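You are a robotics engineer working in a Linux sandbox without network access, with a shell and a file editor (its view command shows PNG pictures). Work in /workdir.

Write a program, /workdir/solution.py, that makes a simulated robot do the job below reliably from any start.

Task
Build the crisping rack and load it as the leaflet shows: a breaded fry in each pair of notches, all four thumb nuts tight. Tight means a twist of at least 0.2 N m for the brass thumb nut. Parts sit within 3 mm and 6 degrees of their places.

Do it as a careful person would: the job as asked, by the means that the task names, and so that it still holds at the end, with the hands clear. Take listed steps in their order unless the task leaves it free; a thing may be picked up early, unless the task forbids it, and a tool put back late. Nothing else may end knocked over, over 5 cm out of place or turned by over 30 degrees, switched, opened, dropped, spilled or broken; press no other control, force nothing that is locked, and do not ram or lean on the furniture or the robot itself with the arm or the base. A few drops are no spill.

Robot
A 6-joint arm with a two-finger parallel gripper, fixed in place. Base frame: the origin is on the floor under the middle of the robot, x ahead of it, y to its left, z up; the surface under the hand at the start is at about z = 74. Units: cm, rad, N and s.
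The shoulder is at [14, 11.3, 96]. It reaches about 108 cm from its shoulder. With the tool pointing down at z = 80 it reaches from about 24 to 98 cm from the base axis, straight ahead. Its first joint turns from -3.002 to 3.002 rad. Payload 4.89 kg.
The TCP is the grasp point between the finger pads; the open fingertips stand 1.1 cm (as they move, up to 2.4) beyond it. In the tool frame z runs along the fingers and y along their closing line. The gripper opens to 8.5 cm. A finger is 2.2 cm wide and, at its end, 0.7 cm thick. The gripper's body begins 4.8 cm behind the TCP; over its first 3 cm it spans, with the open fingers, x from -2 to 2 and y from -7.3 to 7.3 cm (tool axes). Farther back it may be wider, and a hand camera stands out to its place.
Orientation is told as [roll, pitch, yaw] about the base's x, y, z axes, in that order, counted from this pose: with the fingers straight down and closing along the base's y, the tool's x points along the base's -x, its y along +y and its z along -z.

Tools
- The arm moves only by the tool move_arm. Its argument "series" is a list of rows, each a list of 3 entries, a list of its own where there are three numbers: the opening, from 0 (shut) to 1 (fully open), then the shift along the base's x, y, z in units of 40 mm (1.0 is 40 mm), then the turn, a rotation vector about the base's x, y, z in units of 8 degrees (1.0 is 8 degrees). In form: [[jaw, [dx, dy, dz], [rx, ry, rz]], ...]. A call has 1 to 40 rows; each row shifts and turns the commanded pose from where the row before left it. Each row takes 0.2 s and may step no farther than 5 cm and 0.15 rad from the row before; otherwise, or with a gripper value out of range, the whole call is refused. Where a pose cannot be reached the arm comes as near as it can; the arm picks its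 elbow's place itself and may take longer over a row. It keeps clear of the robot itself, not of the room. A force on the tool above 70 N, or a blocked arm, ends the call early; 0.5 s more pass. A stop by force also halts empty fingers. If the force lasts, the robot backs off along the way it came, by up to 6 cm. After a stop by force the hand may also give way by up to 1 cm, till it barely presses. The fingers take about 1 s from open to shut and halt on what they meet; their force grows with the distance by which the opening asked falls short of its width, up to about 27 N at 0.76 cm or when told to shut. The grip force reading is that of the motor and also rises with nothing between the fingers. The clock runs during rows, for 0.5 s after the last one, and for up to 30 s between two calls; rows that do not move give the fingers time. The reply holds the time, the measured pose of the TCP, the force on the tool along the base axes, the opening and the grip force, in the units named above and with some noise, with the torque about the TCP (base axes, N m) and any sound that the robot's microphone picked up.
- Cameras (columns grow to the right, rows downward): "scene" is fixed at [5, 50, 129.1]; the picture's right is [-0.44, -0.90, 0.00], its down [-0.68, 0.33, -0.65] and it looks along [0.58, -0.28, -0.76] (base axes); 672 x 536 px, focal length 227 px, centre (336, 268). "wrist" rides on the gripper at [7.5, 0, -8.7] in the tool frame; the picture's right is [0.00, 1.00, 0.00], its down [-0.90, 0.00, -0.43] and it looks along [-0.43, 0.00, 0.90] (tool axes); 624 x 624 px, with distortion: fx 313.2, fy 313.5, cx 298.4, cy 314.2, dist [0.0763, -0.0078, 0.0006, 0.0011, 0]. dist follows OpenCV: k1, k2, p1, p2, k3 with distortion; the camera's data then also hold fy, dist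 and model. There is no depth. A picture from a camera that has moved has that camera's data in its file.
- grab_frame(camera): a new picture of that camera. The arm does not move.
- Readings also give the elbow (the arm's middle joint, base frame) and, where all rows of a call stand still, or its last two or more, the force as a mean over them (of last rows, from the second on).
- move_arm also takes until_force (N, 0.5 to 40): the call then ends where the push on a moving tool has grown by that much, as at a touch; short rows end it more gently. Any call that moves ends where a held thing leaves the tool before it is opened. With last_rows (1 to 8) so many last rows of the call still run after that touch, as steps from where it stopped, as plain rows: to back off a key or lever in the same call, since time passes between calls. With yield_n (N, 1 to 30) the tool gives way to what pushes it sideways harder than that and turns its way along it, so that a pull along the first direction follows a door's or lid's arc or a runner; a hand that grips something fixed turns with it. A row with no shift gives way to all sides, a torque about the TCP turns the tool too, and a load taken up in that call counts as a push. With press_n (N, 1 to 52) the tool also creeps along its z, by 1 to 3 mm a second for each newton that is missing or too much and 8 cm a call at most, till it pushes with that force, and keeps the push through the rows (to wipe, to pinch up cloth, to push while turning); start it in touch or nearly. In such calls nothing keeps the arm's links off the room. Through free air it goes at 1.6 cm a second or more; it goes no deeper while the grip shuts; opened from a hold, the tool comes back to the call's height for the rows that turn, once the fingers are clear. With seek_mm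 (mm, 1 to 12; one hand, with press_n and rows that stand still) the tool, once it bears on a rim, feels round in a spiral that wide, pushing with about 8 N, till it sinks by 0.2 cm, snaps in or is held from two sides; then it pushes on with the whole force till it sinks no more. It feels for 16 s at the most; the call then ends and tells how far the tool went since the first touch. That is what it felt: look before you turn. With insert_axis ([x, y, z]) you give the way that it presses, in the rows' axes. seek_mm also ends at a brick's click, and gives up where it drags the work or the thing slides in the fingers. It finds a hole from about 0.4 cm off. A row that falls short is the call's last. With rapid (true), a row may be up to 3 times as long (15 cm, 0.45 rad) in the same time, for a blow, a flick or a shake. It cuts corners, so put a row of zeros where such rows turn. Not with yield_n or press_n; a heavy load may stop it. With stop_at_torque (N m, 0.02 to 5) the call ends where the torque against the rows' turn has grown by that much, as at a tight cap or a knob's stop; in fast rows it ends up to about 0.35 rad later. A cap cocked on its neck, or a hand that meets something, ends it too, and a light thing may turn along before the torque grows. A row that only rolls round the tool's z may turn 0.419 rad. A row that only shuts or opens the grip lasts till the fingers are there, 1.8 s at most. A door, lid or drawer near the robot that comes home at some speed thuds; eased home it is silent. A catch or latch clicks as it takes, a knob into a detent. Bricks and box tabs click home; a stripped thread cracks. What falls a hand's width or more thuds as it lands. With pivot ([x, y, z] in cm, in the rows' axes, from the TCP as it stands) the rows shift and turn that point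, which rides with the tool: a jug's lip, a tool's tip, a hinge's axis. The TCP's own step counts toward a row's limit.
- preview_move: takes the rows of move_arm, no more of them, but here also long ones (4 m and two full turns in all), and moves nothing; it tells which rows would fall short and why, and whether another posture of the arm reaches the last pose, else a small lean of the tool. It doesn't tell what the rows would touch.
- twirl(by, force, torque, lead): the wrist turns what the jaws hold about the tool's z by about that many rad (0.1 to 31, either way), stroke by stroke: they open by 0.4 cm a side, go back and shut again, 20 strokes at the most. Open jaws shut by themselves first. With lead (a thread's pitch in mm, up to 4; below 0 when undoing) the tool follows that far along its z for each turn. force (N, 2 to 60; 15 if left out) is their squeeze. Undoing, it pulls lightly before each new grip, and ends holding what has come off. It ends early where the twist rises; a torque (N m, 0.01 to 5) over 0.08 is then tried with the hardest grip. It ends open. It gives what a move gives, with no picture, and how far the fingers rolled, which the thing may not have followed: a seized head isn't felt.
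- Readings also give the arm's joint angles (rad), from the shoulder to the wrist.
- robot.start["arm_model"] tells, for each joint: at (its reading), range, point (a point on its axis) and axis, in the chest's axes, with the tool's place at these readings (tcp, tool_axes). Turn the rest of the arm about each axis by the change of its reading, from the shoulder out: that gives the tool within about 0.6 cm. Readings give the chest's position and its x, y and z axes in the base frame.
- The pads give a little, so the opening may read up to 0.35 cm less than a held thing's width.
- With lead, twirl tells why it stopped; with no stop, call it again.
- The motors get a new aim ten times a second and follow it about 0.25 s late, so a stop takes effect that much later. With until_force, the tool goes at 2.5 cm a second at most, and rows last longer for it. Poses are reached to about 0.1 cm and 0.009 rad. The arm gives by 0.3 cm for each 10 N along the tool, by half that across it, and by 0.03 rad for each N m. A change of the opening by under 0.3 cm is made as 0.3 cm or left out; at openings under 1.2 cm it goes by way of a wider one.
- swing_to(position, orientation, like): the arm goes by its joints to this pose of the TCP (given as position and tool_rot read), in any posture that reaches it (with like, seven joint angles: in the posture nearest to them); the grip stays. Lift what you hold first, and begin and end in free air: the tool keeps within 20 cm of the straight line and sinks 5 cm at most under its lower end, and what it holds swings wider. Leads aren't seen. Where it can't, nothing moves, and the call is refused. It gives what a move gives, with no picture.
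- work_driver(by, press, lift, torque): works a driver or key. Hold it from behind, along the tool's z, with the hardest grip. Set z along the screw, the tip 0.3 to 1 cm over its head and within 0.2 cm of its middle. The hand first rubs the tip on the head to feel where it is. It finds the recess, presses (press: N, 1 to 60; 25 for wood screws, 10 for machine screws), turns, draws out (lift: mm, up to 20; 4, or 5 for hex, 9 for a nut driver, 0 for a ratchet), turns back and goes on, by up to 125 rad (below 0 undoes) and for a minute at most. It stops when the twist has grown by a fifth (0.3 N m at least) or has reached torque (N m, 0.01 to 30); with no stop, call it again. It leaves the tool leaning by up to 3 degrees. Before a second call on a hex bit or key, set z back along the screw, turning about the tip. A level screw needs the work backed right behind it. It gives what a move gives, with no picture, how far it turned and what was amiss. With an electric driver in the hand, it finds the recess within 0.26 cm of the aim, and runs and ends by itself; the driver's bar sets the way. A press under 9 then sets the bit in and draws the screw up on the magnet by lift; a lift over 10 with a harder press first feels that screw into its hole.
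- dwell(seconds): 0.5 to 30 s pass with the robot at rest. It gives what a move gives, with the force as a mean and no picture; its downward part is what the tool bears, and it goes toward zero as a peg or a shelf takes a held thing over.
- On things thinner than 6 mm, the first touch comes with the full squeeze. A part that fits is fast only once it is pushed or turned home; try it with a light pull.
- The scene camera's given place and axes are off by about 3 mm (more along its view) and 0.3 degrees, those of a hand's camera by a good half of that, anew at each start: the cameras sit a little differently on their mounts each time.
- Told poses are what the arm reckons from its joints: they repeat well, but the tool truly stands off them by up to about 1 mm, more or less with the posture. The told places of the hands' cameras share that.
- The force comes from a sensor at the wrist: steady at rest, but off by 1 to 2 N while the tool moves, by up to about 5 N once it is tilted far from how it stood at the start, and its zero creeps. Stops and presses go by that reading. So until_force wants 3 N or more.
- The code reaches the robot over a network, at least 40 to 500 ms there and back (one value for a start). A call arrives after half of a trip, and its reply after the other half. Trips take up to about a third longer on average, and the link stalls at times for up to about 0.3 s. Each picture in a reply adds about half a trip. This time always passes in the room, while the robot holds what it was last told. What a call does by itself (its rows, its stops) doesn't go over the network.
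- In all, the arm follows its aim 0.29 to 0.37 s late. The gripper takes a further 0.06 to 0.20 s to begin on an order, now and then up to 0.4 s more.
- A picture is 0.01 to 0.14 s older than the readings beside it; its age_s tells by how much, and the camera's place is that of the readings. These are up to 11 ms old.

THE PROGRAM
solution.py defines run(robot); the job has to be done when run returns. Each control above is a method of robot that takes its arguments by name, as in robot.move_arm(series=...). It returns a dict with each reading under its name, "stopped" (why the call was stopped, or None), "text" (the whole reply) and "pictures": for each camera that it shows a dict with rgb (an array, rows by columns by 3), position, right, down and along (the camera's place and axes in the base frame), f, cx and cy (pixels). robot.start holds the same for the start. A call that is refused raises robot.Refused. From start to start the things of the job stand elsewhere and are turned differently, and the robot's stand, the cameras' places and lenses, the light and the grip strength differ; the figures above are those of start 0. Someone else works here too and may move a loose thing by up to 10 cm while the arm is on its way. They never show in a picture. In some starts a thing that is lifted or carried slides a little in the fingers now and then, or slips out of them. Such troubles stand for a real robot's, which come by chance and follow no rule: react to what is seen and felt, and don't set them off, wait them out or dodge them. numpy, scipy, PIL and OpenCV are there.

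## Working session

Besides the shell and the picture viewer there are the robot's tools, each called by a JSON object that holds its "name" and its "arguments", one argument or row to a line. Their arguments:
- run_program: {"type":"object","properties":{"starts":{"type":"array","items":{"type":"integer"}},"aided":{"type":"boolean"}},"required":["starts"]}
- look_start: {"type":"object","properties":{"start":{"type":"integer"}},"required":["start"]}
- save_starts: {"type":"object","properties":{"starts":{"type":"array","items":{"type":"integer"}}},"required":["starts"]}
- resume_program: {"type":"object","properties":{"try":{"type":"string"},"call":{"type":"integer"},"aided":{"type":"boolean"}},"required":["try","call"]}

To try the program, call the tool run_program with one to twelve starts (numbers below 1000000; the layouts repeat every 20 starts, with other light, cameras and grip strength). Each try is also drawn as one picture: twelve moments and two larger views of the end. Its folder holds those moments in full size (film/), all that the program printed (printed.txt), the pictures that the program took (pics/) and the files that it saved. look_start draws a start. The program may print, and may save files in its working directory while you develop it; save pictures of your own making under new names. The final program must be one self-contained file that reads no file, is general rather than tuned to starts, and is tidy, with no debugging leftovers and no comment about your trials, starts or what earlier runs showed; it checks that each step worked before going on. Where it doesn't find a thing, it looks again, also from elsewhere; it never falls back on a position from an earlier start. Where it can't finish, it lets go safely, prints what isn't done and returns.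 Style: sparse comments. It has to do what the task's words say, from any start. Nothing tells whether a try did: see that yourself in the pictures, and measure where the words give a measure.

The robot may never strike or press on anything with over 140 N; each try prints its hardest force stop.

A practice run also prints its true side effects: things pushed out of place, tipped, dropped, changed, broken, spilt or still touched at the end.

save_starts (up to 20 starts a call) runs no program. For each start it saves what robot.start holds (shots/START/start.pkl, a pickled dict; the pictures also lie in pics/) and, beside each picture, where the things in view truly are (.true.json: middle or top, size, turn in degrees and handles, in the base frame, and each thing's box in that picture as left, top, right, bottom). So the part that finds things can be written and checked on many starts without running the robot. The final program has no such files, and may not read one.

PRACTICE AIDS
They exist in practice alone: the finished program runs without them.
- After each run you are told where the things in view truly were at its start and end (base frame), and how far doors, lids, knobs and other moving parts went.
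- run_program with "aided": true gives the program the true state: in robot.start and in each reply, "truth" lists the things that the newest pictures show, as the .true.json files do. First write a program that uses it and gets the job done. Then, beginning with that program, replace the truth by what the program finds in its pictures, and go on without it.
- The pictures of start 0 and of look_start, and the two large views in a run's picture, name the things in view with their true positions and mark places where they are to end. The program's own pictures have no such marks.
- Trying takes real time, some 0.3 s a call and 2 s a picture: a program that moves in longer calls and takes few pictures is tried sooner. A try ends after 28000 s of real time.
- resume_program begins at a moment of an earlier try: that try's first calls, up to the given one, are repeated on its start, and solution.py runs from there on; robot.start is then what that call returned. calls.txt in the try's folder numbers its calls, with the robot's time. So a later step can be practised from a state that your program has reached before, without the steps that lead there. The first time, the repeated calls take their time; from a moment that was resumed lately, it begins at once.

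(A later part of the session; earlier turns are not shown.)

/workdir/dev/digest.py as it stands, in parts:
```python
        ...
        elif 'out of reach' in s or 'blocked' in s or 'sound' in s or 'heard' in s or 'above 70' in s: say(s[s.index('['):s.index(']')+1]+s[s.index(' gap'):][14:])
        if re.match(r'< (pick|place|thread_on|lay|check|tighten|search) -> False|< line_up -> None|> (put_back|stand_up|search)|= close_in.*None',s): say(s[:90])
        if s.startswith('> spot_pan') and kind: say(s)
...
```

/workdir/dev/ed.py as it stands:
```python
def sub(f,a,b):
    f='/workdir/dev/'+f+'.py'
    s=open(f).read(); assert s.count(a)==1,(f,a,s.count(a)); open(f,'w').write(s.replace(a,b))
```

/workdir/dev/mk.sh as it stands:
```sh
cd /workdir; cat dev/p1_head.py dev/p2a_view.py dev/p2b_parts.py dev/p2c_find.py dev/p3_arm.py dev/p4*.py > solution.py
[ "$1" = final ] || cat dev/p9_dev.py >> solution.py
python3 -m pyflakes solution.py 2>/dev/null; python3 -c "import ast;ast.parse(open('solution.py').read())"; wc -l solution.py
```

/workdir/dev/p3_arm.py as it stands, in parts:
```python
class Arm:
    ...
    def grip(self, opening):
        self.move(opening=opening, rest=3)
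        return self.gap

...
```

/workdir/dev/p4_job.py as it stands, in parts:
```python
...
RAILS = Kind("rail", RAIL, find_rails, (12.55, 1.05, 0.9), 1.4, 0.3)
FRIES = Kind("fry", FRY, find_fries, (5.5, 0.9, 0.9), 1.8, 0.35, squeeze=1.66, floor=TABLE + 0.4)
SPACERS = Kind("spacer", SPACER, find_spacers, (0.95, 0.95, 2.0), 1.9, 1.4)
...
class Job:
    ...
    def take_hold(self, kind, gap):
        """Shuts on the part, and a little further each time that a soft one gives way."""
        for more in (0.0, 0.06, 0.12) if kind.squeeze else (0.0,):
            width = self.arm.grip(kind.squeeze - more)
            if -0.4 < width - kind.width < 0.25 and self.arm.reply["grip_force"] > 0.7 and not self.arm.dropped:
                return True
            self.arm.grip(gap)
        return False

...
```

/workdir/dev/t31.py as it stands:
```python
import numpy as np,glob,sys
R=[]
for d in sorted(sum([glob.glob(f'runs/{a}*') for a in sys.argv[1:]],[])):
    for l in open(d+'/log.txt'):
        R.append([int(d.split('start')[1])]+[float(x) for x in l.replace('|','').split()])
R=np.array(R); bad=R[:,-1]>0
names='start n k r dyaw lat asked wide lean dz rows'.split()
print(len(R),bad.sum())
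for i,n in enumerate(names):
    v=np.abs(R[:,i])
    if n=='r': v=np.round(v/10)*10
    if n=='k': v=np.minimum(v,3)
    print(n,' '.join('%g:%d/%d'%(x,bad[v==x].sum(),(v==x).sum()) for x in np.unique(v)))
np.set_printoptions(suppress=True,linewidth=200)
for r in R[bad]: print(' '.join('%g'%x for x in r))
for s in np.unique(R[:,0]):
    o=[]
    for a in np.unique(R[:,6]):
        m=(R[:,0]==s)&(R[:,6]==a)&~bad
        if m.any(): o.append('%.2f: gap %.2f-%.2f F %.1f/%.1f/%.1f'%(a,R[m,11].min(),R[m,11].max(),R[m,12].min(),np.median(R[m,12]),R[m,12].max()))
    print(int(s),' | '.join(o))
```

{"name": "run_program", "arguments": {
  "starts": [19,9,12,4,105],
  "aided": true
}}

```text
start 19: the program ran to its end; ended at 553 s after 342 calls; force stops 0; side effects: rack fry4 broken; picture: runs/024_start19/film.png
truly, at the start (base frame, cm): drip pan middle [58.1, -23.6, 79.6], turned -87.0 degrees; notched rail middle [41.9, 3.0, 74.9], turned -88.0 degrees; rack spacer middle [77.4, 18.3, 76.0], turned 41.0 degrees; notched rail middle [47.0, 5.5, 74.9], turned -91.0 degrees; rack spacer middle [66.2, -4.6, 76.0], turned -162.0 degrees; notched rail middle [51.8, 8.3, 74.9], turned 87.0 degrees; rack spacer middle [81.7, 4.9, 76.0], turned 34.0 degrees; notched rail middle [61.7, 7.1, 74.9], turned -89.0 degrees; rack spacer middle [37.0, 8.6, 76.0], turned -75.0 degrees; breaded fry middle [52.6, -50.8, 75.3], turned -93.0 degrees; breaded fry middle [52.1, -56.0, 75.3], turned -97.0 degrees; breaded fry middle [51.6, -61.1, 75.3], turned -94.0 degrees; breaded fry middle [51.2, -66.3, 75.3], turned -98.0 degrees; breaded fry middle [65.9, -52.0, 75.3], turned -96.0 degrees; breaded fry middle [65.5, -57.2, 75.3], turned -92.0 degrees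; breaded fry middle [65.0, -62.3, 75.3], turned -97.0 degrees
truly, at the end (base frame, cm): drip pan middle [58.1, -23.6, 79.6], turned -87.0 degrees; notched rail middle [41.9, 3.0, 74.9], turned -88.0 degrees; rack spacer middle [77.4, 18.3, 76.0], turned 41.0 degrees; notched rail middle [47.0, 5.5, 74.9], turned -91.0 degrees; rack spacer middle [66.2, -4.6, 76.0], turned -162.0 degrees; notched rail middle [51.8, 8.3, 74.9], turned 87.0 degrees; rack spacer middle [81.7, 4.9, 76.0], turned 34.0 degrees; notched rail middle [61.7, 7.1, 74.9], turned -89.0 degrees; rack spacer middle [37.0, 8.6, 76.0], turned -75.0 degrees; breaded fry middle [52.5, -50.7, 75.3], turned -92.0 degrees; breaded fry middle [52.1, -55.8, 75.3], turned -100.0 degrees; breaded fry middle [51.6, -60.7, 75.3], turned -97.0 degrees; breaded fry middle [51.0, -66.3, 75.3], turned -97.0 degrees; breaded fry middle [65.9, -52.0, 75.3], turned -96.0 degrees; breaded fry middle [65.4, -57.1, 75.3], turned -95.0 degrees; breaded fry middle [64.9, -62.3, 75.3], turned -99.0 degrees

start 9: the program ran to its end; ended at 608 s after 358 calls; force stops 0; side effects: none; picture: runs/024_start9/film.png
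truly, at the start (base frame, cm): drip pan middle [52.8, 29.6, 79.6], turned -45.0 degrees; notched rail middle [17.0, 39.8, 74.9], turned -56.0 degrees; rack spacer middle [53.4, 46.5, 76.0], turned -175.0 degrees; notched rail middle [21.4, 45.6, 74.9], turned -47.0 degrees; rack spacer middle [45.0, 54.6, 76.0], turned -133.0 degrees; notched rail middle [49.7, 67.5, 74.9], turned 44.0 degrees; rack spacer middle [30.6, 66.5, 76.0], turned 41.0 degrees; notched rail middle [33.3, 53.1, 74.9], turned -39.0 degrees; rack spacer middle [31.6, 41.4, 76.0], turned -129.0 degrees; breaded fry middle [65.5, 10.0, 75.3], turned -53.0 degrees; breaded fry middle [68.5, 5.8, 75.3], turned -57.0 degrees; breaded fry middle [71.5, 1.5, 75.3], turned -54.0 degrees; breaded fry middle [74.5, -2.7, 75.3], turned -58.0 degrees; breaded fry middle [76.4, 17.8, 75.3], turned -56.0 degrees; breaded fry middle [79.4, 13.5, 75.3], turned -52.0 degrees; breaded fry middle [82.4, 9.3, 75.3], turned -57.0 degrees
truly, at the end (base frame, cm): drip pan middle [52.8, 29.6, 79.6], turned -45.0 degrees; notched rail middle [17.0, 39.8, 74.9], turned -56.0 degrees; rack spacer middle [53.4, 46.5, 76.0], turned -175.0 degrees; notched rail middle [21.4, 45.6, 74.9], turned -47.0 degrees; rack spacer middle [45.0, 54.6, 76.0], turned -133.0 degrees; notched rail middle [49.7, 67.5, 74.9], turned 44.0 degrees; rack spacer middle [30.6, 66.5, 76.0], turned 41.0 degrees; notched rail middle [33.3, 53.1, 74.9], turned -39.0 degrees; rack spacer middle [31.6, 41.4, 76.0], turned -129.0 degrees; breaded fry middle [65.6, 10.1, 75.3], turned -55.0 degrees; breaded fry middle [68.3, 5.8, 75.3], turned -57.0 degrees; breaded fry middle [71.5, 1.3, 75.3], turned -54.0 degrees; breaded fry middle [74.4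, -2.7, 75.3], turned -60.0 degrees; breaded fry middle [76.4, 17.9, 75.3], turned -58.0 degrees; breaded fry middle [79.4, 13.4, 75.3], turned -53.0 degrees; breaded fry middle [82.5, 9.3, 75.3], turned -60.0 degrees

start 12: the program ran to its end; ended at 667 s after 358 calls; force stops 0; side effects: none; picture: runs/024_start12/film.png
truly, at the start (base frame, cm): drip pan middle [52.3, 24.0, 79.6], turned -45.0 degrees; notched rail middle [16.3, 39.2, 74.9], turned 5.0 degrees; rack spacer middle [40.9, 66.8, 76.0], turned 28.0 degrees; notched rail middle [43.7, 54.6, 74.9], turned 144.0 degrees; rack spacer middle [60.1, 35.3, 76.0], turned -125.0 degrees; notched rail middle [35.6, 21.7, 74.9], turned 135.0 degrees; rack spacer middle [38.7, 49.4, 76.0], turned -49.0 degrees; notched rail middle [32.8, 48.7, 74.9], turned -48.0 degrees; rack spacer middle [34.0, 54.0, 76.0], turned -149.0 degrees; breaded fry middle [65.5, 1.6, 75.3], turned -50.0 degrees; breaded fry middle [68.6, -2.5, 75.3], turned -54.0 degrees; breaded fry middle [71.8, -6.6, 75.3], turned -51.0 degrees; breaded fry middle [75.0, -10.7, 75.3], turned -55.0 degrees; breaded fry middle [76.1, 9.8, 75.3], turned -53.0 degrees; breaded fry middle [79.3, 5.7, 75.3], turned -49.0 degrees; breaded fry middle [82.4, 1.5, 75.3], turned -54.0 degrees
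truly, at the end (base frame, cm): drip pan middle [52.3, 24.0, 79.6], turned -45.0 degrees; notched rail middle [16.3, 39.2, 74.9], turned 5.0 degrees; rack spacer middle [40.9, 66.8, 76.0], turned 28.0 degrees; notched rail middle [43.7, 54.6, 74.9], turned 144.0 degrees; rack spacer middle [60.1, 35.3, 76.0], turned -125.0 degrees; notched rail middle [35.6, 21.7, 74.9], turned 135.0 degrees; rack spacer middle [38.7, 49.4, 76.0], turned -49.0 degrees; notched rail middle [32.8, 48.7, 74.9], turned -48.0 degrees; rack spacer middle [34.0, 54.0, 76.0], turned -149.0 degrees; breaded fry middle [65.6, 1.4, 75.3], turned -47.0 degrees; breaded fry middle [68.5, -2.4, 75.3], turned -53.0 degrees; breaded fry middle [71.6, -6.6, 75.3], turned -52.0 degrees; breaded fry middle [74.8, -10.5, 75.3], turned -54.0 degrees; breaded fry middle [76.1, 9.8, 75.3], turned -55.0 degrees; breaded fry middle [79.1, 5.7, 75.3], turned -49.0 degrees; breaded fry middle [82.6, 1.3, 75.3], turned -54.0 degrees

start 4: the program ran to its end; ended at 737 s after 358 calls; force stops 0; side effects: none; picture: runs/024_start4/film.png
truly, at the start (base frame, cm): drip pan middle [47.8, 27.6, 79.6], turned -41.0 degrees; notched rail middle [16.2, 41.8, 74.9], turned -48.0 degrees; rack spacer middle [8.9, 40.0, 76.0], turned -132.0 degrees; notched rail middle [31.1, 64.9, 74.9], turned 84.0 degrees; rack spacer middle [34.7, 51.3, 76.0], turned -30.0 degrees; notched rail middle [21.8, 45.7, 74.9], turned -53.0 degrees; rack spacer middle [13.2, 37.8, 76.0], turned -76.0 degrees; notched rail middle [25.9, 51.3, 74.9], turned -46.0 degrees; rack spacer middle [27.7, 29.6, 76.0], turned 171.0 degrees; breaded fry middle [58.1, -2.6, 75.3], turned -38.0 degrees; breaded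 fry middle [62.1, -5.9, 75.3], turned -42.0 degrees; breaded fry middle [66.1, -9.2, 75.3], turned -39.0 degrees; breaded fry middle [70.1, -12.5, 75.3], turned -43.0 degrees; breaded fry middle [66.6, 7.8, 75.3], turned -41.0 degrees; breaded fry middle [70.6, 4.4, 75.3], turned -37.0 degrees; breaded fry middle [74.6, 1.1, 75.3], turned -42.0 degrees
truly, at the end (base frame, cm): drip pan middle [47.8, 27.6, 79.6], turned -41.0 degrees; notched rail middle [16.2, 41.8, 74.9], turned -48.0 degrees; rack spacer middle [8.9, 40.0, 76.0], turned -132.0 degrees; notched rail middle [31.1, 64.9, 74.9], turned 84.0 degrees; rack spacer middle [34.7, 51.3, 76.0], turned -30.0 degrees; notched rail middle [21.8, 45.7, 74.9], turned -53.0 degrees; rack spacer middle [13.2, 37.8, 76.0], turned -76.0 degrees; notched rail middle [25.9, 51.3, 74.9], turned -46.0 degrees; rack spacer middle [27.7, 29.6, 76.0], turned 171.0 degrees; breaded fry middle [58.1, -2.7, 75.3], turned -37.0 degrees; breaded fry middle [62.3, -6.0, 75.3], turned -40.0 degrees; breaded fry middle [66.1, -9.2, 75.3], turned -40.0 degrees; breaded fry middle [70.0, -12.4, 75.3], turned -40.0 degrees; breaded fry middle [66.5, 7.9, 75.3], turned -38.0 degrees; breaded fry middle [70.5, 4.3, 75.3], turned -42.0 degrees; breaded fry middle [74.8, 1.1, 75.3], turned -41.0 degrees

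start 105: the program ran to its end; ended at 640 s after 358 calls; force stops 0; side effects: none; picture: runs/024_start105/film.png
truly, at the start (base frame, cm): drip pan middle [56.0, 26.4, 79.6], turned -43.0 degrees; notched rail middle [21.6, 36.4, 74.9], turned -44.0 degrees; rack spacer middle [33.1, 59.5, 76.0], turned -113.0 degrees; notched rail middle [24.7, 41.1, 74.9], turned 131.0 degrees; rack spacer middle [54.6, 49.3, 76.0], turned -41.0 degrees; notched rail middle [31.2, 42.7, 74.9], turned -49.0 degrees; rack spacer middle [42.9, 40.9, 76.0], turned -136.0 degrees; notched rail middle [17.7, 33.3, 74.9], turned 135.0 degrees; rack spacer middle [31.3, 53.0, 76.0], turned 105.0 degrees; breaded fry middle [69.9, 3.1, 75.3], turned -42.0 degrees; breaded fry middle [73.7, -0.5, 75.3], turned -46.0 degrees; breaded fry middle [77.4, -4.1, 75.3], turned -43.0 degrees; breaded fry middle [81.2, -7.7, 75.3], turned -47.0 degrees; breaded fry middle [79.2, 12.8, 75.3], turned -45.0 degrees; breaded fry middle [82.9, 9.2, 75.3], turned -41.0 degrees; breaded fry middle [86.7, 5.6, 75.3], turned -46.0 degrees
truly, at the end (base frame, cm): drip pan middle [56.0, 26.4, 79.6], turned -43.0 degrees; notched rail middle [21.6, 36.4, 74.9], turned -44.0 degrees; rack spacer middle [33.1, 59.5, 76.0], turned -113.0 degrees; notched rail middle [24.7, 41.1, 74.9], turned 131.0 degrees; rack spacer middle [54.6, 49.3, 76.0], turned -41.0 degrees; notched rail middle [31.2, 42.7, 74.9], turned -49.0 degrees; rack spacer middle [42.9, 40.9, 76.0], turned -136.0 degrees; notched rail middle [17.7, 33.3, 74.9], turned 135.0 degrees; rack spacer middle [31.3, 53.0, 76.0], turned 105.0 degrees; breaded fry middle [69.9, 3.0, 75.3], turned -40.0 degrees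; breaded fry middle [74.0, -0.6, 75.3], turned -46.0 degrees; breaded fry middle [77.1, -4.0, 75.3], turned -44.0 degrees; breaded fry middle [81.2, -7.8, 75.3], turned -47.0 degrees; breaded fry middle [79.0, 12.9, 75.3], turned -46.0 degrees; breaded fry middle [82.8, 9.3, 75.3], turned -39.0 degrees; breaded fry middle [86.9, 5.5, 75.3], turned -47.0 degrees
```

```bash
cd /workdir && python3 dev/t31.py 024 | cut -c1-220 | head -60
```

```text
831 2
start 4:0/168 9:0/168 12:0/168 19:2/159 105:0/168
n 0:0/120 1:0/120 2:1/119 3:1/112 4:0/120 5:0/120 6:0/120
k 0:0/35 1:0/35 2:0/35 3:2/726
r 50:0/24 60:0/216 70:0/360 80:2/207 90:0/24
dyaw 0:0/123 0.005:1/135 0.01:0/106 0.015:1/119 0.025:0/112 0.05:0/123 0.1:0/113
lat 0:1/205 0.05:0/210 0.1:0/206 0.3:1/210
asked 1.5:0/212 1.54:0/217 1.57:0/205 1.6:2/197
wide 2.5:1/411 3.3:1/420
lean 0:0/567 0.2:2/264
dz 0:1/422 0.35:1/409
rows 3:2/831
19 2 22 76.3 0.005 0.3 1.6 2.5 -0.2 0.35 3 1.6 0.4 2.3 1 1
19 3 15 79.3 0.015 0 1.6 3.3 -0.2 0 3 1.6 0.1 2.5 1 1
4 1.50: gap 1.73-1.73 F 5.8/6.7/8.5 | 1.54: gap 1.73-1.76 F 3.7/5.0/6.8 | 1.57: gap 1.73-1.76 F 3.4/5.7/6.4 | 1.60: gap 1.73-1.76 F 2.7/3.4/6.0
9 1.50: gap 1.73-1.73 F 6.5/7.5/8.7 | 1.54: gap 1.73-1.73 F 4.3/6.9/8.0 | 1.57: gap 1.73-1.77 F 3.9/4.9/5.9 | 1.60: gap 1.73-1.77 F 3.6/4.7/5.8
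12 1.50: gap 1.73-1.73 F 7.6/8.6/10.2 | 1.54: gap 1.73-1.73 F 4.7/6.6/8.7 | 1.57: gap 1.73-1.77 F 4.0/6.7/7.8 | 1.60: gap 1.73-1.77 F 3.5/4.2/6.9
19 1.50: gap 1.72-1.72 F 7.6/9.1/10.7 | 1.54: gap 1.72-1.72 F 5.5/7.0/8.8 | 1.57: gap 1.72-1.76 F 4.3/5.5/8.8 | 1.60: gap 1.72-1.76 F 3.6/4.8/7.1
105 1.50: gap 1.73-1.77 F 3.1/3.9/5.7 | 1.54: gap 1.77-1.77 F 3.2/3.9/4.4 | 1.57: gap 1.77-1.77 F 2.1/3.0/4.7 | 1.60: gap 1.77-1.77 F 1.7/2.4/3.9
```

```bash
cd /workdir && cat dev/show.py | head -30; python3 dev/show.py 2 022_start14:41 022_start14:43 && cat dev/p2b_parts.py dev/p2c_find.py
```

```text
exec(open('/workdir/dev/lib.py').read()); exec(open('/workdir/dev/loglib.py').read())
# usage: show.py cols run:call[:x,y,z[:halfpx]] ...
ims=[]
for a in sys.argv[2:]:
    p=a.split(':'); v=view_at(p[0],int(p[1]))[0]; im=canvas(v,1)
    if len(p)>2:
        c=v.project(np.array([float(x) for x in p[2].split(',')])); h=int(p[3]) if len(p)>3 else 60
        im=cv2.resize(cv2.getRectSubPix(im,(2*h,2*h),tuple(map(float,c))),(480,480),interpolation=cv2.INTER_CUBIC)
    else: im=cv2.resize(im,(480,480),interpolation=cv2.INTER_AREA)
    cv2.putText(im,p[0][4:]+' #'+p[1],(5,18),0,0.6,(0,255,0),1); ims.append(im)
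sheet(ims,int(sys.argv[1]))


POSTS = list(itertools.product((-11.5, 11.5), (-3.6, 3.6)))
POST_TOP = 11.3
NOTCHES = (-6.6, -2.2, 2.2, 6.6)


def pan_outlines():
    tube = [[su * (12.81 + r * np.cos(t)), sv * (6.81 + r * np.sin(t)), 1.6 + 0.25 * np.sin(e)]
            for su, sv in itertools.product((-1, 1), repeat=2) for t in np.linspace(0, np.pi / 2, 7)
            for e in np.linspace(-1.2, 1.2, 9) for r in [1.45 + 0.25 * np.cos(e)]]
    return [Outline(np.array(tube), fall(BLUE), 0.04, 240, keep)
            for keep in (lambda P, eye: np.abs(P[:, 0]) < 13.9, lambda P, eye: np.abs(P[:, 0]) >= 13.9)]


def rail_outlines():
    def lead_in(c):
        def open_above(P, eye):
            exit_at = P[:, 0] + 0.4 * (eye[0] - P[:, 0]) / (eye[2] - P[:, 2])
            return (np.abs(P[:, 1]) < 0.65) & (np.abs(exit_at - c) < 1.3)
        return Outline(box((c - 1.05, c + 1.05), (-0.7, 0.7), [0.5]), fall(LIGHT, -LIGHT), 0.015, 20, open_above)

    ends = [-10.55] + [c + d for c in NOTCHES for d in (-1.42, 1.42)] + [10.55]
    outlines = [lead_in(c) for c in NOTCHES]
    for span in zip(ends[::2], ends[1::2]):
        outlines.append(Outline(box(span, (-0.7, 0.7), [0.9]), fall(LIGHT, -LIGHT), 0.015, 20,
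                                lambda P, eye: np.abs(P[:, 0]) < 10.3))
    for u in (-11.5, 11.5):
        outlines.append(Outline(ring(1.05, 0.9, (u, 0)), fall(LIGHT, -LIGHT), 0.015, 20,
                                lambda P, eye: np.abs(P[:, 0]) > 10.8))
        outlines.append(Outline(ring(0.36, 0.76, (u, 0)), fall(-LIGHT), 0.05, 16))
    return outlines


class NotchSides(Outline):
    """The borders of the notches' sides, which are duller than a rail's level faces."""

    def __init__(self):
        super().__init__(None, fall(-LIGHT), 0.02, 6)

    def trace(self, view, T):
        u, _, z = apply(inv(T), view.eye)
        borders = []
        for c, side in itertools.product(NOTCHES, (-1, 1)):
            behind = side * (u - c) - 1.05
            if behind < 0.65 * z:
                low = -0.1 if behind < 0 else 0.5
                borders += [(c + 1.42 * side, 0.9, side), (c + 1.05 * side, low, -side)]
        across = np.linspace(-0.5, 0.5, self.samples)
        return (np.array([(x, y, h) for x, h, _ in borders for y in across]),
                np.array([(0.0, way, 0.0) for _, _, way in borders for _ in across]))


def barrel(radius, height):
    return np.r_[ring(radius, -height / 2), ring(radius, height / 2)]


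def tipped_nut_outlines(tilt):
    """The borders of a nut's disc and hub, with its top tipped towards x."""
    tipped = pose(pitch=tilt)

    def border(own, other, samples):
        def beside_other(P, eye):
            x, y, z = apply(inv(tipped), P + np.linspace(-3, 3, 61)[:, None, None] * unit(eye - P)).T
            return ~((np.hypot(x, y) < other[0]) & (other[1] < z) & (z < other[2])).any(1)
        corners = apply(tipped, np.r_[ring(own[0], own[1]), ring(own[0], own[2])])
        return Outline(corners, lambda *sides: np.maximum(fade(YELLOW)(*sides), fall(LIGHT)(*sides)), 0.04, samples,
                       beside_other, 0.12)

    disc, hub = (1.32, -0.17, 0.73), (0.71, -0.73, -0.17)
    hole = [Outline(apply(tipped, ring(0.31, 0.78)), fall(-LIGHT), 0.04, 24)] * (tilt < 1)
    return [border(disc, hub, 48), border(hub, disc, 48)] + hole


def fry_corners():
    section = np.array([(0.83, 0.61), (0.55, 0.89), (-0.55, 0.89), (-0.83, 0.61)])
    section = np.r_[section, -section]
    return np.concatenate([np.c_[np.full(8, side * x), size * section]
                           for side in (-1, 1) for x, size in ((5.06, 1.0), (5.47, 0.69))])


PAN = pan_outlines()
RAIL = rail_outlines()
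HELD_RAIL = [NotchSides(), Outline(box((-10.5, 10.5), (-0.7, 0.7), [0.9]), fall(LIGHT, -LIGHT), 0.015, 80,
                                   lambda P, eye: (np.abs(np.abs(np.abs(P[:, 0]) - 4.4) - 2.2) > 1.5) & (P[:, 0] * eye[0] > 0))]
SPACER = [Outline(barrel(0.93, 4.0), fade(RED), 0.03, 40, rough=0.08),
          Outline(ring(0.95, 2.0), fall(RED, LIGHT), 0.025, 36),
          Outline(ring(0.38, 1.88), fall(-LIGHT), 0.04, 16, rough=0.08)]
FALLEN_SPACER = [Outline(barrel(0.93, 4.0)[:, ::-1], fade(RED), 0.03, 60, rough=0.1)]
NUT = [Outline(ring(1.38, 0.78), fall(YELLOW, LIGHT), 0.025, 48, rough=0.07),
       Outline(ring(0.31, 0.78), fall(-LIGHT), 0.04, 24)]
UPTURNED_NUT = [Outline(ring(1.38, 0.22), fall(YELLOW, LIGHT), 0.025, 48, rough=0.07),
                Outline(ring(0.43, 0.78), fall(-LIGHT), 0.04, 24)]
FRY = [Outline(fry_corners(), fade(YELLOW), 0.02, 60, lambda P, eye: np.abs(P[:, 0]) < 4.7, 0.13),
       Outline(fry_corners(), fade(YELLOW), 0.02, 300, lambda P, eye: np.abs(P[:, 0]) > 4.9, 0.13)]
FLAT = np.array([0.6, 0.6, 0, 0, 0, 0.1])


def calibrate(views, pan):
    """The hand camera's error on its mount, and the pan's pose, from views of the pan's rim."""
    mount_error, arm_error = [0.15, 0.15, 0.25] + [0.003] * 3, [0.03] * 3 + [0.0006] * 3
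    spread = np.array(mount_error + [0.5, 0.5, 0, 0, 0, 0.03] + arm_error * len(views))
    x = np.zeros(len(spread))

    def misses(y):
        for view, own in zip(views, y[12:].reshape(-1, 6)):
            view.remount(nudge(y[:6] + own))
        return np.concatenate([e.misses(pan @ nudge(y[6:12])) for e in edges])

    for reach in (7, 4, 2, 2):
        edges = [Edges(view, PAN, pan @ nudge(x[6:12]), reach) for view in views]
        x = settle(misses, edges, x, spread, reach)
    weights = np.concatenate([e.weights for e in edges])
    return nudge(x[:6]), pan @ nudge(x[6:12]), weights @ (np.abs(misses(x)) < 0.9) / max(len(weights), 1)


def blobs(mask, points, least, most):
    """The places that each connected patch of a plan covers, for areas in this range (cm2)."""
    cell = apart(points[0, 0], points[0, 1])
    count, labels, stats, _ = cv2.connectedComponentsWithStats(mask.astype(np.uint8))
    for k in range(1, count):
        x, y, w, h, area = stats[k]
        if least <= area * cell ** 2 <= most:
            yield points[y:y + h, x:x + w][labels[y:y + h, x:x + w] == k]


def oblong(points):
    """Middle, direction of the long side, length and width."""
    middle, (a, b), angle = cv2.minAreaRect(points[:, :2].astype(np.float32))
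    return np.array(middle), np.radians(angle + 90 * (b > a)), max(a, b), min(a, b)


def ground(view, z, cell):
    """A plan of what lies below the hand camera; for the scene camera, of all that the arm reaches."""
    if view.tool is None:
        return view.plan((20, 0), z, 190, cell)
    return view.plan(view.hit([view.centre - (0, 30)], z)[0], z, min(3.0 * (view.eye[2] - z), 110.0), cell)


def find_pan(view):
    """Looks for a blue oblong of the pan's size with no blue just round it."""
    cell = 0.5
    points, rgb, shown = ground(view, TABLE + 1.6, cell)
    blue = (shown * np.where(tint(rgb, BLUE) > 0.08, 1, -1)).astype(np.float32)
    grid = np.stack(np.meshgrid(*[np.arange(-37, 38) * cell] * 2, [0.0]), -1)[:, :, 0]
    guesses = []
    for yaw in np.arange(0, np.pi, 0.08):
        outside = (np.abs(apply(pose(yaw=-yaw), grid)[..., :2]) - (14.5, 8.5)).max(-1)
        band = np.where(np.abs(outside) < 1.2, -np.sign(outside), 0)
        score = cv2.filter2D(blue, -1, (band - band.mean()).astype(np.float32), borderType=cv2.BORDER_CONSTANT)
        best = np.unravel_index(score.argmax(), score.shape)
        guesses.append((score[best], at_height(pose(points[best], yaw), TABLE)))
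    guesses.sort(key=lambda g: -g[0])
    fits = [fit([view], PAN, T, [1, 1, 0, 0, 0, 0.1], 1.2) for _, T in guesses[:6]]
    T, support, seen = max(fits, key=lambda f: f[1] * f[2])
    return T if support > 0.55 and support * seen > 0.42 else None


def holes(view, z):
    """Dark spots with a lighter ring round them."""
    points, rgb, shown = ground(view, z, 0.1)
    light = cv2.GaussianBlur((rgb @ LIGHT).astype(np.float32), (0, 0), 1.0) + 10
    hoop = np.zeros((15, 15), np.uint8)
    cv2.circle(hoop, (7, 7), 7, 1)
    depth = cv2.erode(light, hoop) / light * cv2.erode(shown.astype(np.uint8), hoop)
    peaks = (depth > 1.2) & (depth == cv2.dilate(depth, np.ones((11, 11))))
    return points[peaks][np.argsort(-depth[peaks])[:40]]


def colour_at(view, T, points, cue):
    rgb = view.sample(view.project(apply(T, points)))
    return float(np.median(tint(rgb, cue))), float(np.median(rgb @ LIGHT))


def find_rails(view, kind):
    for a, b in itertools.combinations(holes(view, kind.level + 0.8), 2):
        if abs(apart(a, b) - 23) < 0.7:
            d = b - a
            guess = at_height(pose((a + b) / 2, np.arctan2(d[1], d[0])), kind.level)
            T, support, seen = fit([view], kind.outlines, guess, FLAT, 0.25)
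            if support > 0.72 and seen > 0.6:
                yield T, support


def find_nuts(view, kind):
    for p in holes(view, kind.level + 0.78):
        T, support, seen = fit([view], kind.outlines, at_height(pose(p), kind.level), FLAT * [1, 1, 0, 0, 0, 0], 0.25)
        yellow, light = colour_at(view, T, ring(1.15, 0.5), YELLOW)
        if support > 0.8 and seen > 0.7 and (yellow > 0.08 or light > 200):
            yield T, support


def find_tipped_nuts(view, kind):
    points, rgb, shown = ground(view, kind.level, 0.15)
    brass = cv2.morphologyEx((shown & (tint(rgb, YELLOW) > 0.15)).astype(np.uint8), cv2.MORPH_CLOSE, np.ones((7, 7)))
    for patch in blobs(brass, points, 2.0, 11):
        middle = np.r_[oblong(patch)[0], kind.level]
        T, support, seen = max((fit([view], kind.outlines, pose(middle, yaw), FLAT * [1, 1, 0, 0, 0, 3], 0.5)
                                for yaw in np.arange(12) * np.pi / 6), key=lambda f: f[1])
        if support > 0.55 and seen > 0.7:
            yield T, support


def red_patches(view, z):
    points, rgb, shown = ground(view, z, 0.15)
    return blobs(shown & (tint(rgb, RED) > 0.12) & (tint(rgb, RED) > 1.3 * tint(rgb, YELLOW)), points, 1.0, 18)


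def find_spacers(view, kind):
    for patch in red_patches(view, kind.level):
        guess = pose([*oblong(patch)[0], kind.level])
        T, support, seen = fit([view], kind.outlines, guess, FLAT * [1, 1, 0, 0, 0, 0], 0.5)
        if support > 0.68 and seen > 0.7:
            yield T, support


def find_fallen_spacers(view, kind):
    for patch in red_patches(view, kind.level):
        middle, yaw, _, _ = oblong(patch)
        T, support, seen = max((fit([view], kind.outlines, pose([*middle, kind.level], yaw + turn), FLAT, 0.5)
                                for turn in (-0.4, 0, 0.4)), key=lambda f: f[1])
        if support > 0.7 and seen > 0.8:
            yield T, support


def find_fries(view, kind):
    points, rgb, shown = ground(view, kind.level, 0.15)
    mask = cv2.morphologyEx((shown & (tint(rgb, YELLOW) > 0.06)).astype(np.uint8), cv2.MORPH_OPEN, np.ones((5, 5)))
    for patch in blobs(mask, points, 10, 55):
        middle, yaw, length, breadth = oblong(patch)
        if 9 < length < 14.5 and breadth < 4.5:
            T, support, seen = fit([view], kind.outlines, pose([*middle, kind.level], yaw), FLAT, 0.5)
            if support > 0.62 and seen > 0.8:
                yield T, support


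def triangulate(views):
    """Places of the features that two of these views share."""
    sift, seen = cv2.SIFT_create(1500, contrastThreshold=0.025), []
    for view in views:
        spots, marks = sift.detectAndCompute((view.rgb @ LIGHT).clip(0, 255).astype(np.uint8), view.free)
        if len(spots) > 2:
            seen.append((view.eye, view.rays([s.pt for s in spots]), marks))
    places = [np.zeros((0, 3))]
    for (a, rays_a, marks_a), (b, rays_b, marks_b) in itertools.combinations(seen, 2):
        matches = cv2.BFMatcher().knnMatch(marks_a, marks_b, 2)
        pairs = [(m.queryIdx, m.trainIdx) for m, other in matches if m.distance < 0.8 * other.distance]
        i, j = np.array(pairs, int).reshape(-1, 2).T
        u, w = rays_a[i], rays_b[j]
        n = np.cross(u, w)
        sine = np.linalg.norm(n, axis=1) + 1e-6
        s = (np.cross(b - a, w) * n).sum(1) / sine ** 2
        places.append((a + u * s[:, None])[(sine > 0.14) & (s > 8) & (np.abs(n @ (b - a)) < 0.003 * s * sine)])
    return np.concatenate(places)


class Leaflet:
    """The board that leans on the table, as a wedge. Its frame has x along its foot and y behind it."""
    WIDTH, HEIGHT = 42.0, 30.5

    def __init__(self, points, views):
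        middle = points.mean(0)
        normal = np.linalg.svd(points - middle, full_matrices=False)[2][2]
        normal *= np.sign(normal[2])
        self.front = unit(normal * [1, 1, 0])
        self.lean = np.arcsin(normal[2])
        foot = middle + (self.front * np.tan(self.lean) - UP) * (middle[2] - TABLE)
        self.frame = pose(foot, np.arctan2(self.front[0], -self.front[1]))
        top, depth = self.HEIGHT * np.cos(self.lean), self.HEIGHT * np.sin(self.lean)
        self.ends = self.find_ends(apply(inv(self.frame), points)[:, 0], np.array([0, depth, top]), views)
        face = [(x, s * depth, s * top) for x in np.linspace(*self.ends, 40) for s in np.linspace(0, 1, 24)]
        sides = [(x, y, s * top) for x in self.ends for s in np.linspace(0, 1, 18) for y in np.arange(s * depth, depth + 8, 1.5)]
        self.points = apply(self.frame, face + sides)

    def find_ends(self, along, side, views):
        """Where the white face gives way to what is behind it; failing that, as far out as it could."""
        least, most = np.sort(np.percentile(along, [97, 3]) - (self.WIDTH, 0))
        starts = np.arange(least - 2, most + 2, 0.2)
        edge = np.linspace(0.03, 0.97, 30)[:, None] * side + starts[:, None, None] * [1, 0, 0]
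        score = np.zeros(len(starts))
        for view, (x, out) in itertools.product(views, ((0, -0.35), (self.WIDTH, 0.35))):
            a, b = (view.project(apply(self.frame, edge + (x + d, 0, 0))) for d in (-out, out))
            inner, outer = view.sample(a) @ LIGHT, view.sample(b) @ LIGHT
            score += (((inner - outer) / (inner + outer + 30)).clip(-0.1, 0.2) * view.shows(a) * view.shows(b)).sum(1)
        if score.max() > 4:
            least = most = starts[score.argmax()]
        return least - 0.2, most + self.WIDTH + 0.2

    def hides(self, eye, p):
        a, b = apply(inv(self.frame @ pose(roll=-self.lean)), [eye, p])
        return a[1] < 0 < b[1] and self.ends[0] < np.interp(0, (a[1], b[1]), (a[0], b[0])) < self.ends[1]


def find_leaflet(views):
    points = triangulate(views)
    points = points[points[:, 2] > TABLE + 2]
    if len(points) < 40:
        return None
    trios = points[np.random.default_rng(0).integers(len(points), size=(400, 3))]
    normals = unit(np.cross(trios[:, 1] - trios[:, 0], trios[:, 2] - trios[:, 0]))
    on = np.abs(((points - trios[:, :1]) * normals[:, None]).sum(-1)) < 0.3
    on &= (np.abs(np.abs(normals[:, 2:]) - 0.5) < 0.25)
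    best = on[on.sum(1).argmax()]
    return Leaflet(points[best], views) if best.sum() >= 30 else None
```

View /workdir/dev/a.jpg

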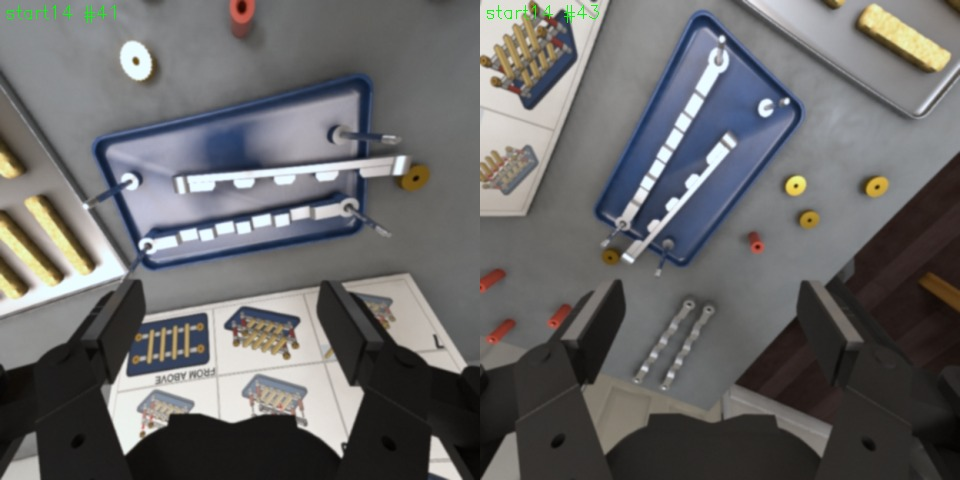

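```bash
cd /workdir && python3 - <<'E'
exec(open('/workdir/dev/ed.py').read())
sub('p4_job','squeeze=1.66','squeeze=1.54')
sub('p4_job','''        for more in (0.0, 0.06, 0.12) if kind.squeeze else (0.0,):
            width = self.arm.grip(kind.squeeze - more)
            if -0.4 < width - kind.width < 0.25 and self.arm.reply["grip_force"] > 0.7 and not self.arm.dropped:
                return True
''','''        for more in (0.0, 0.12, 0.24) if kind.squeeze else (0.0,):
            width, force = self.arm.grip(kind.squeeze - more), self.arm.reply["grip_force"]
            if -0.45 < width - kind.width < 0.25 and 1.5 < force and (force < 15 or not kind.squeeze) and not self.arm.dropped:
                return True
''')
E
sed -i 's/put_back|stand_up|search/put_down|search/' dev/digest.py; sh dev/mk.sh
```

```text
1432 solution.py
```

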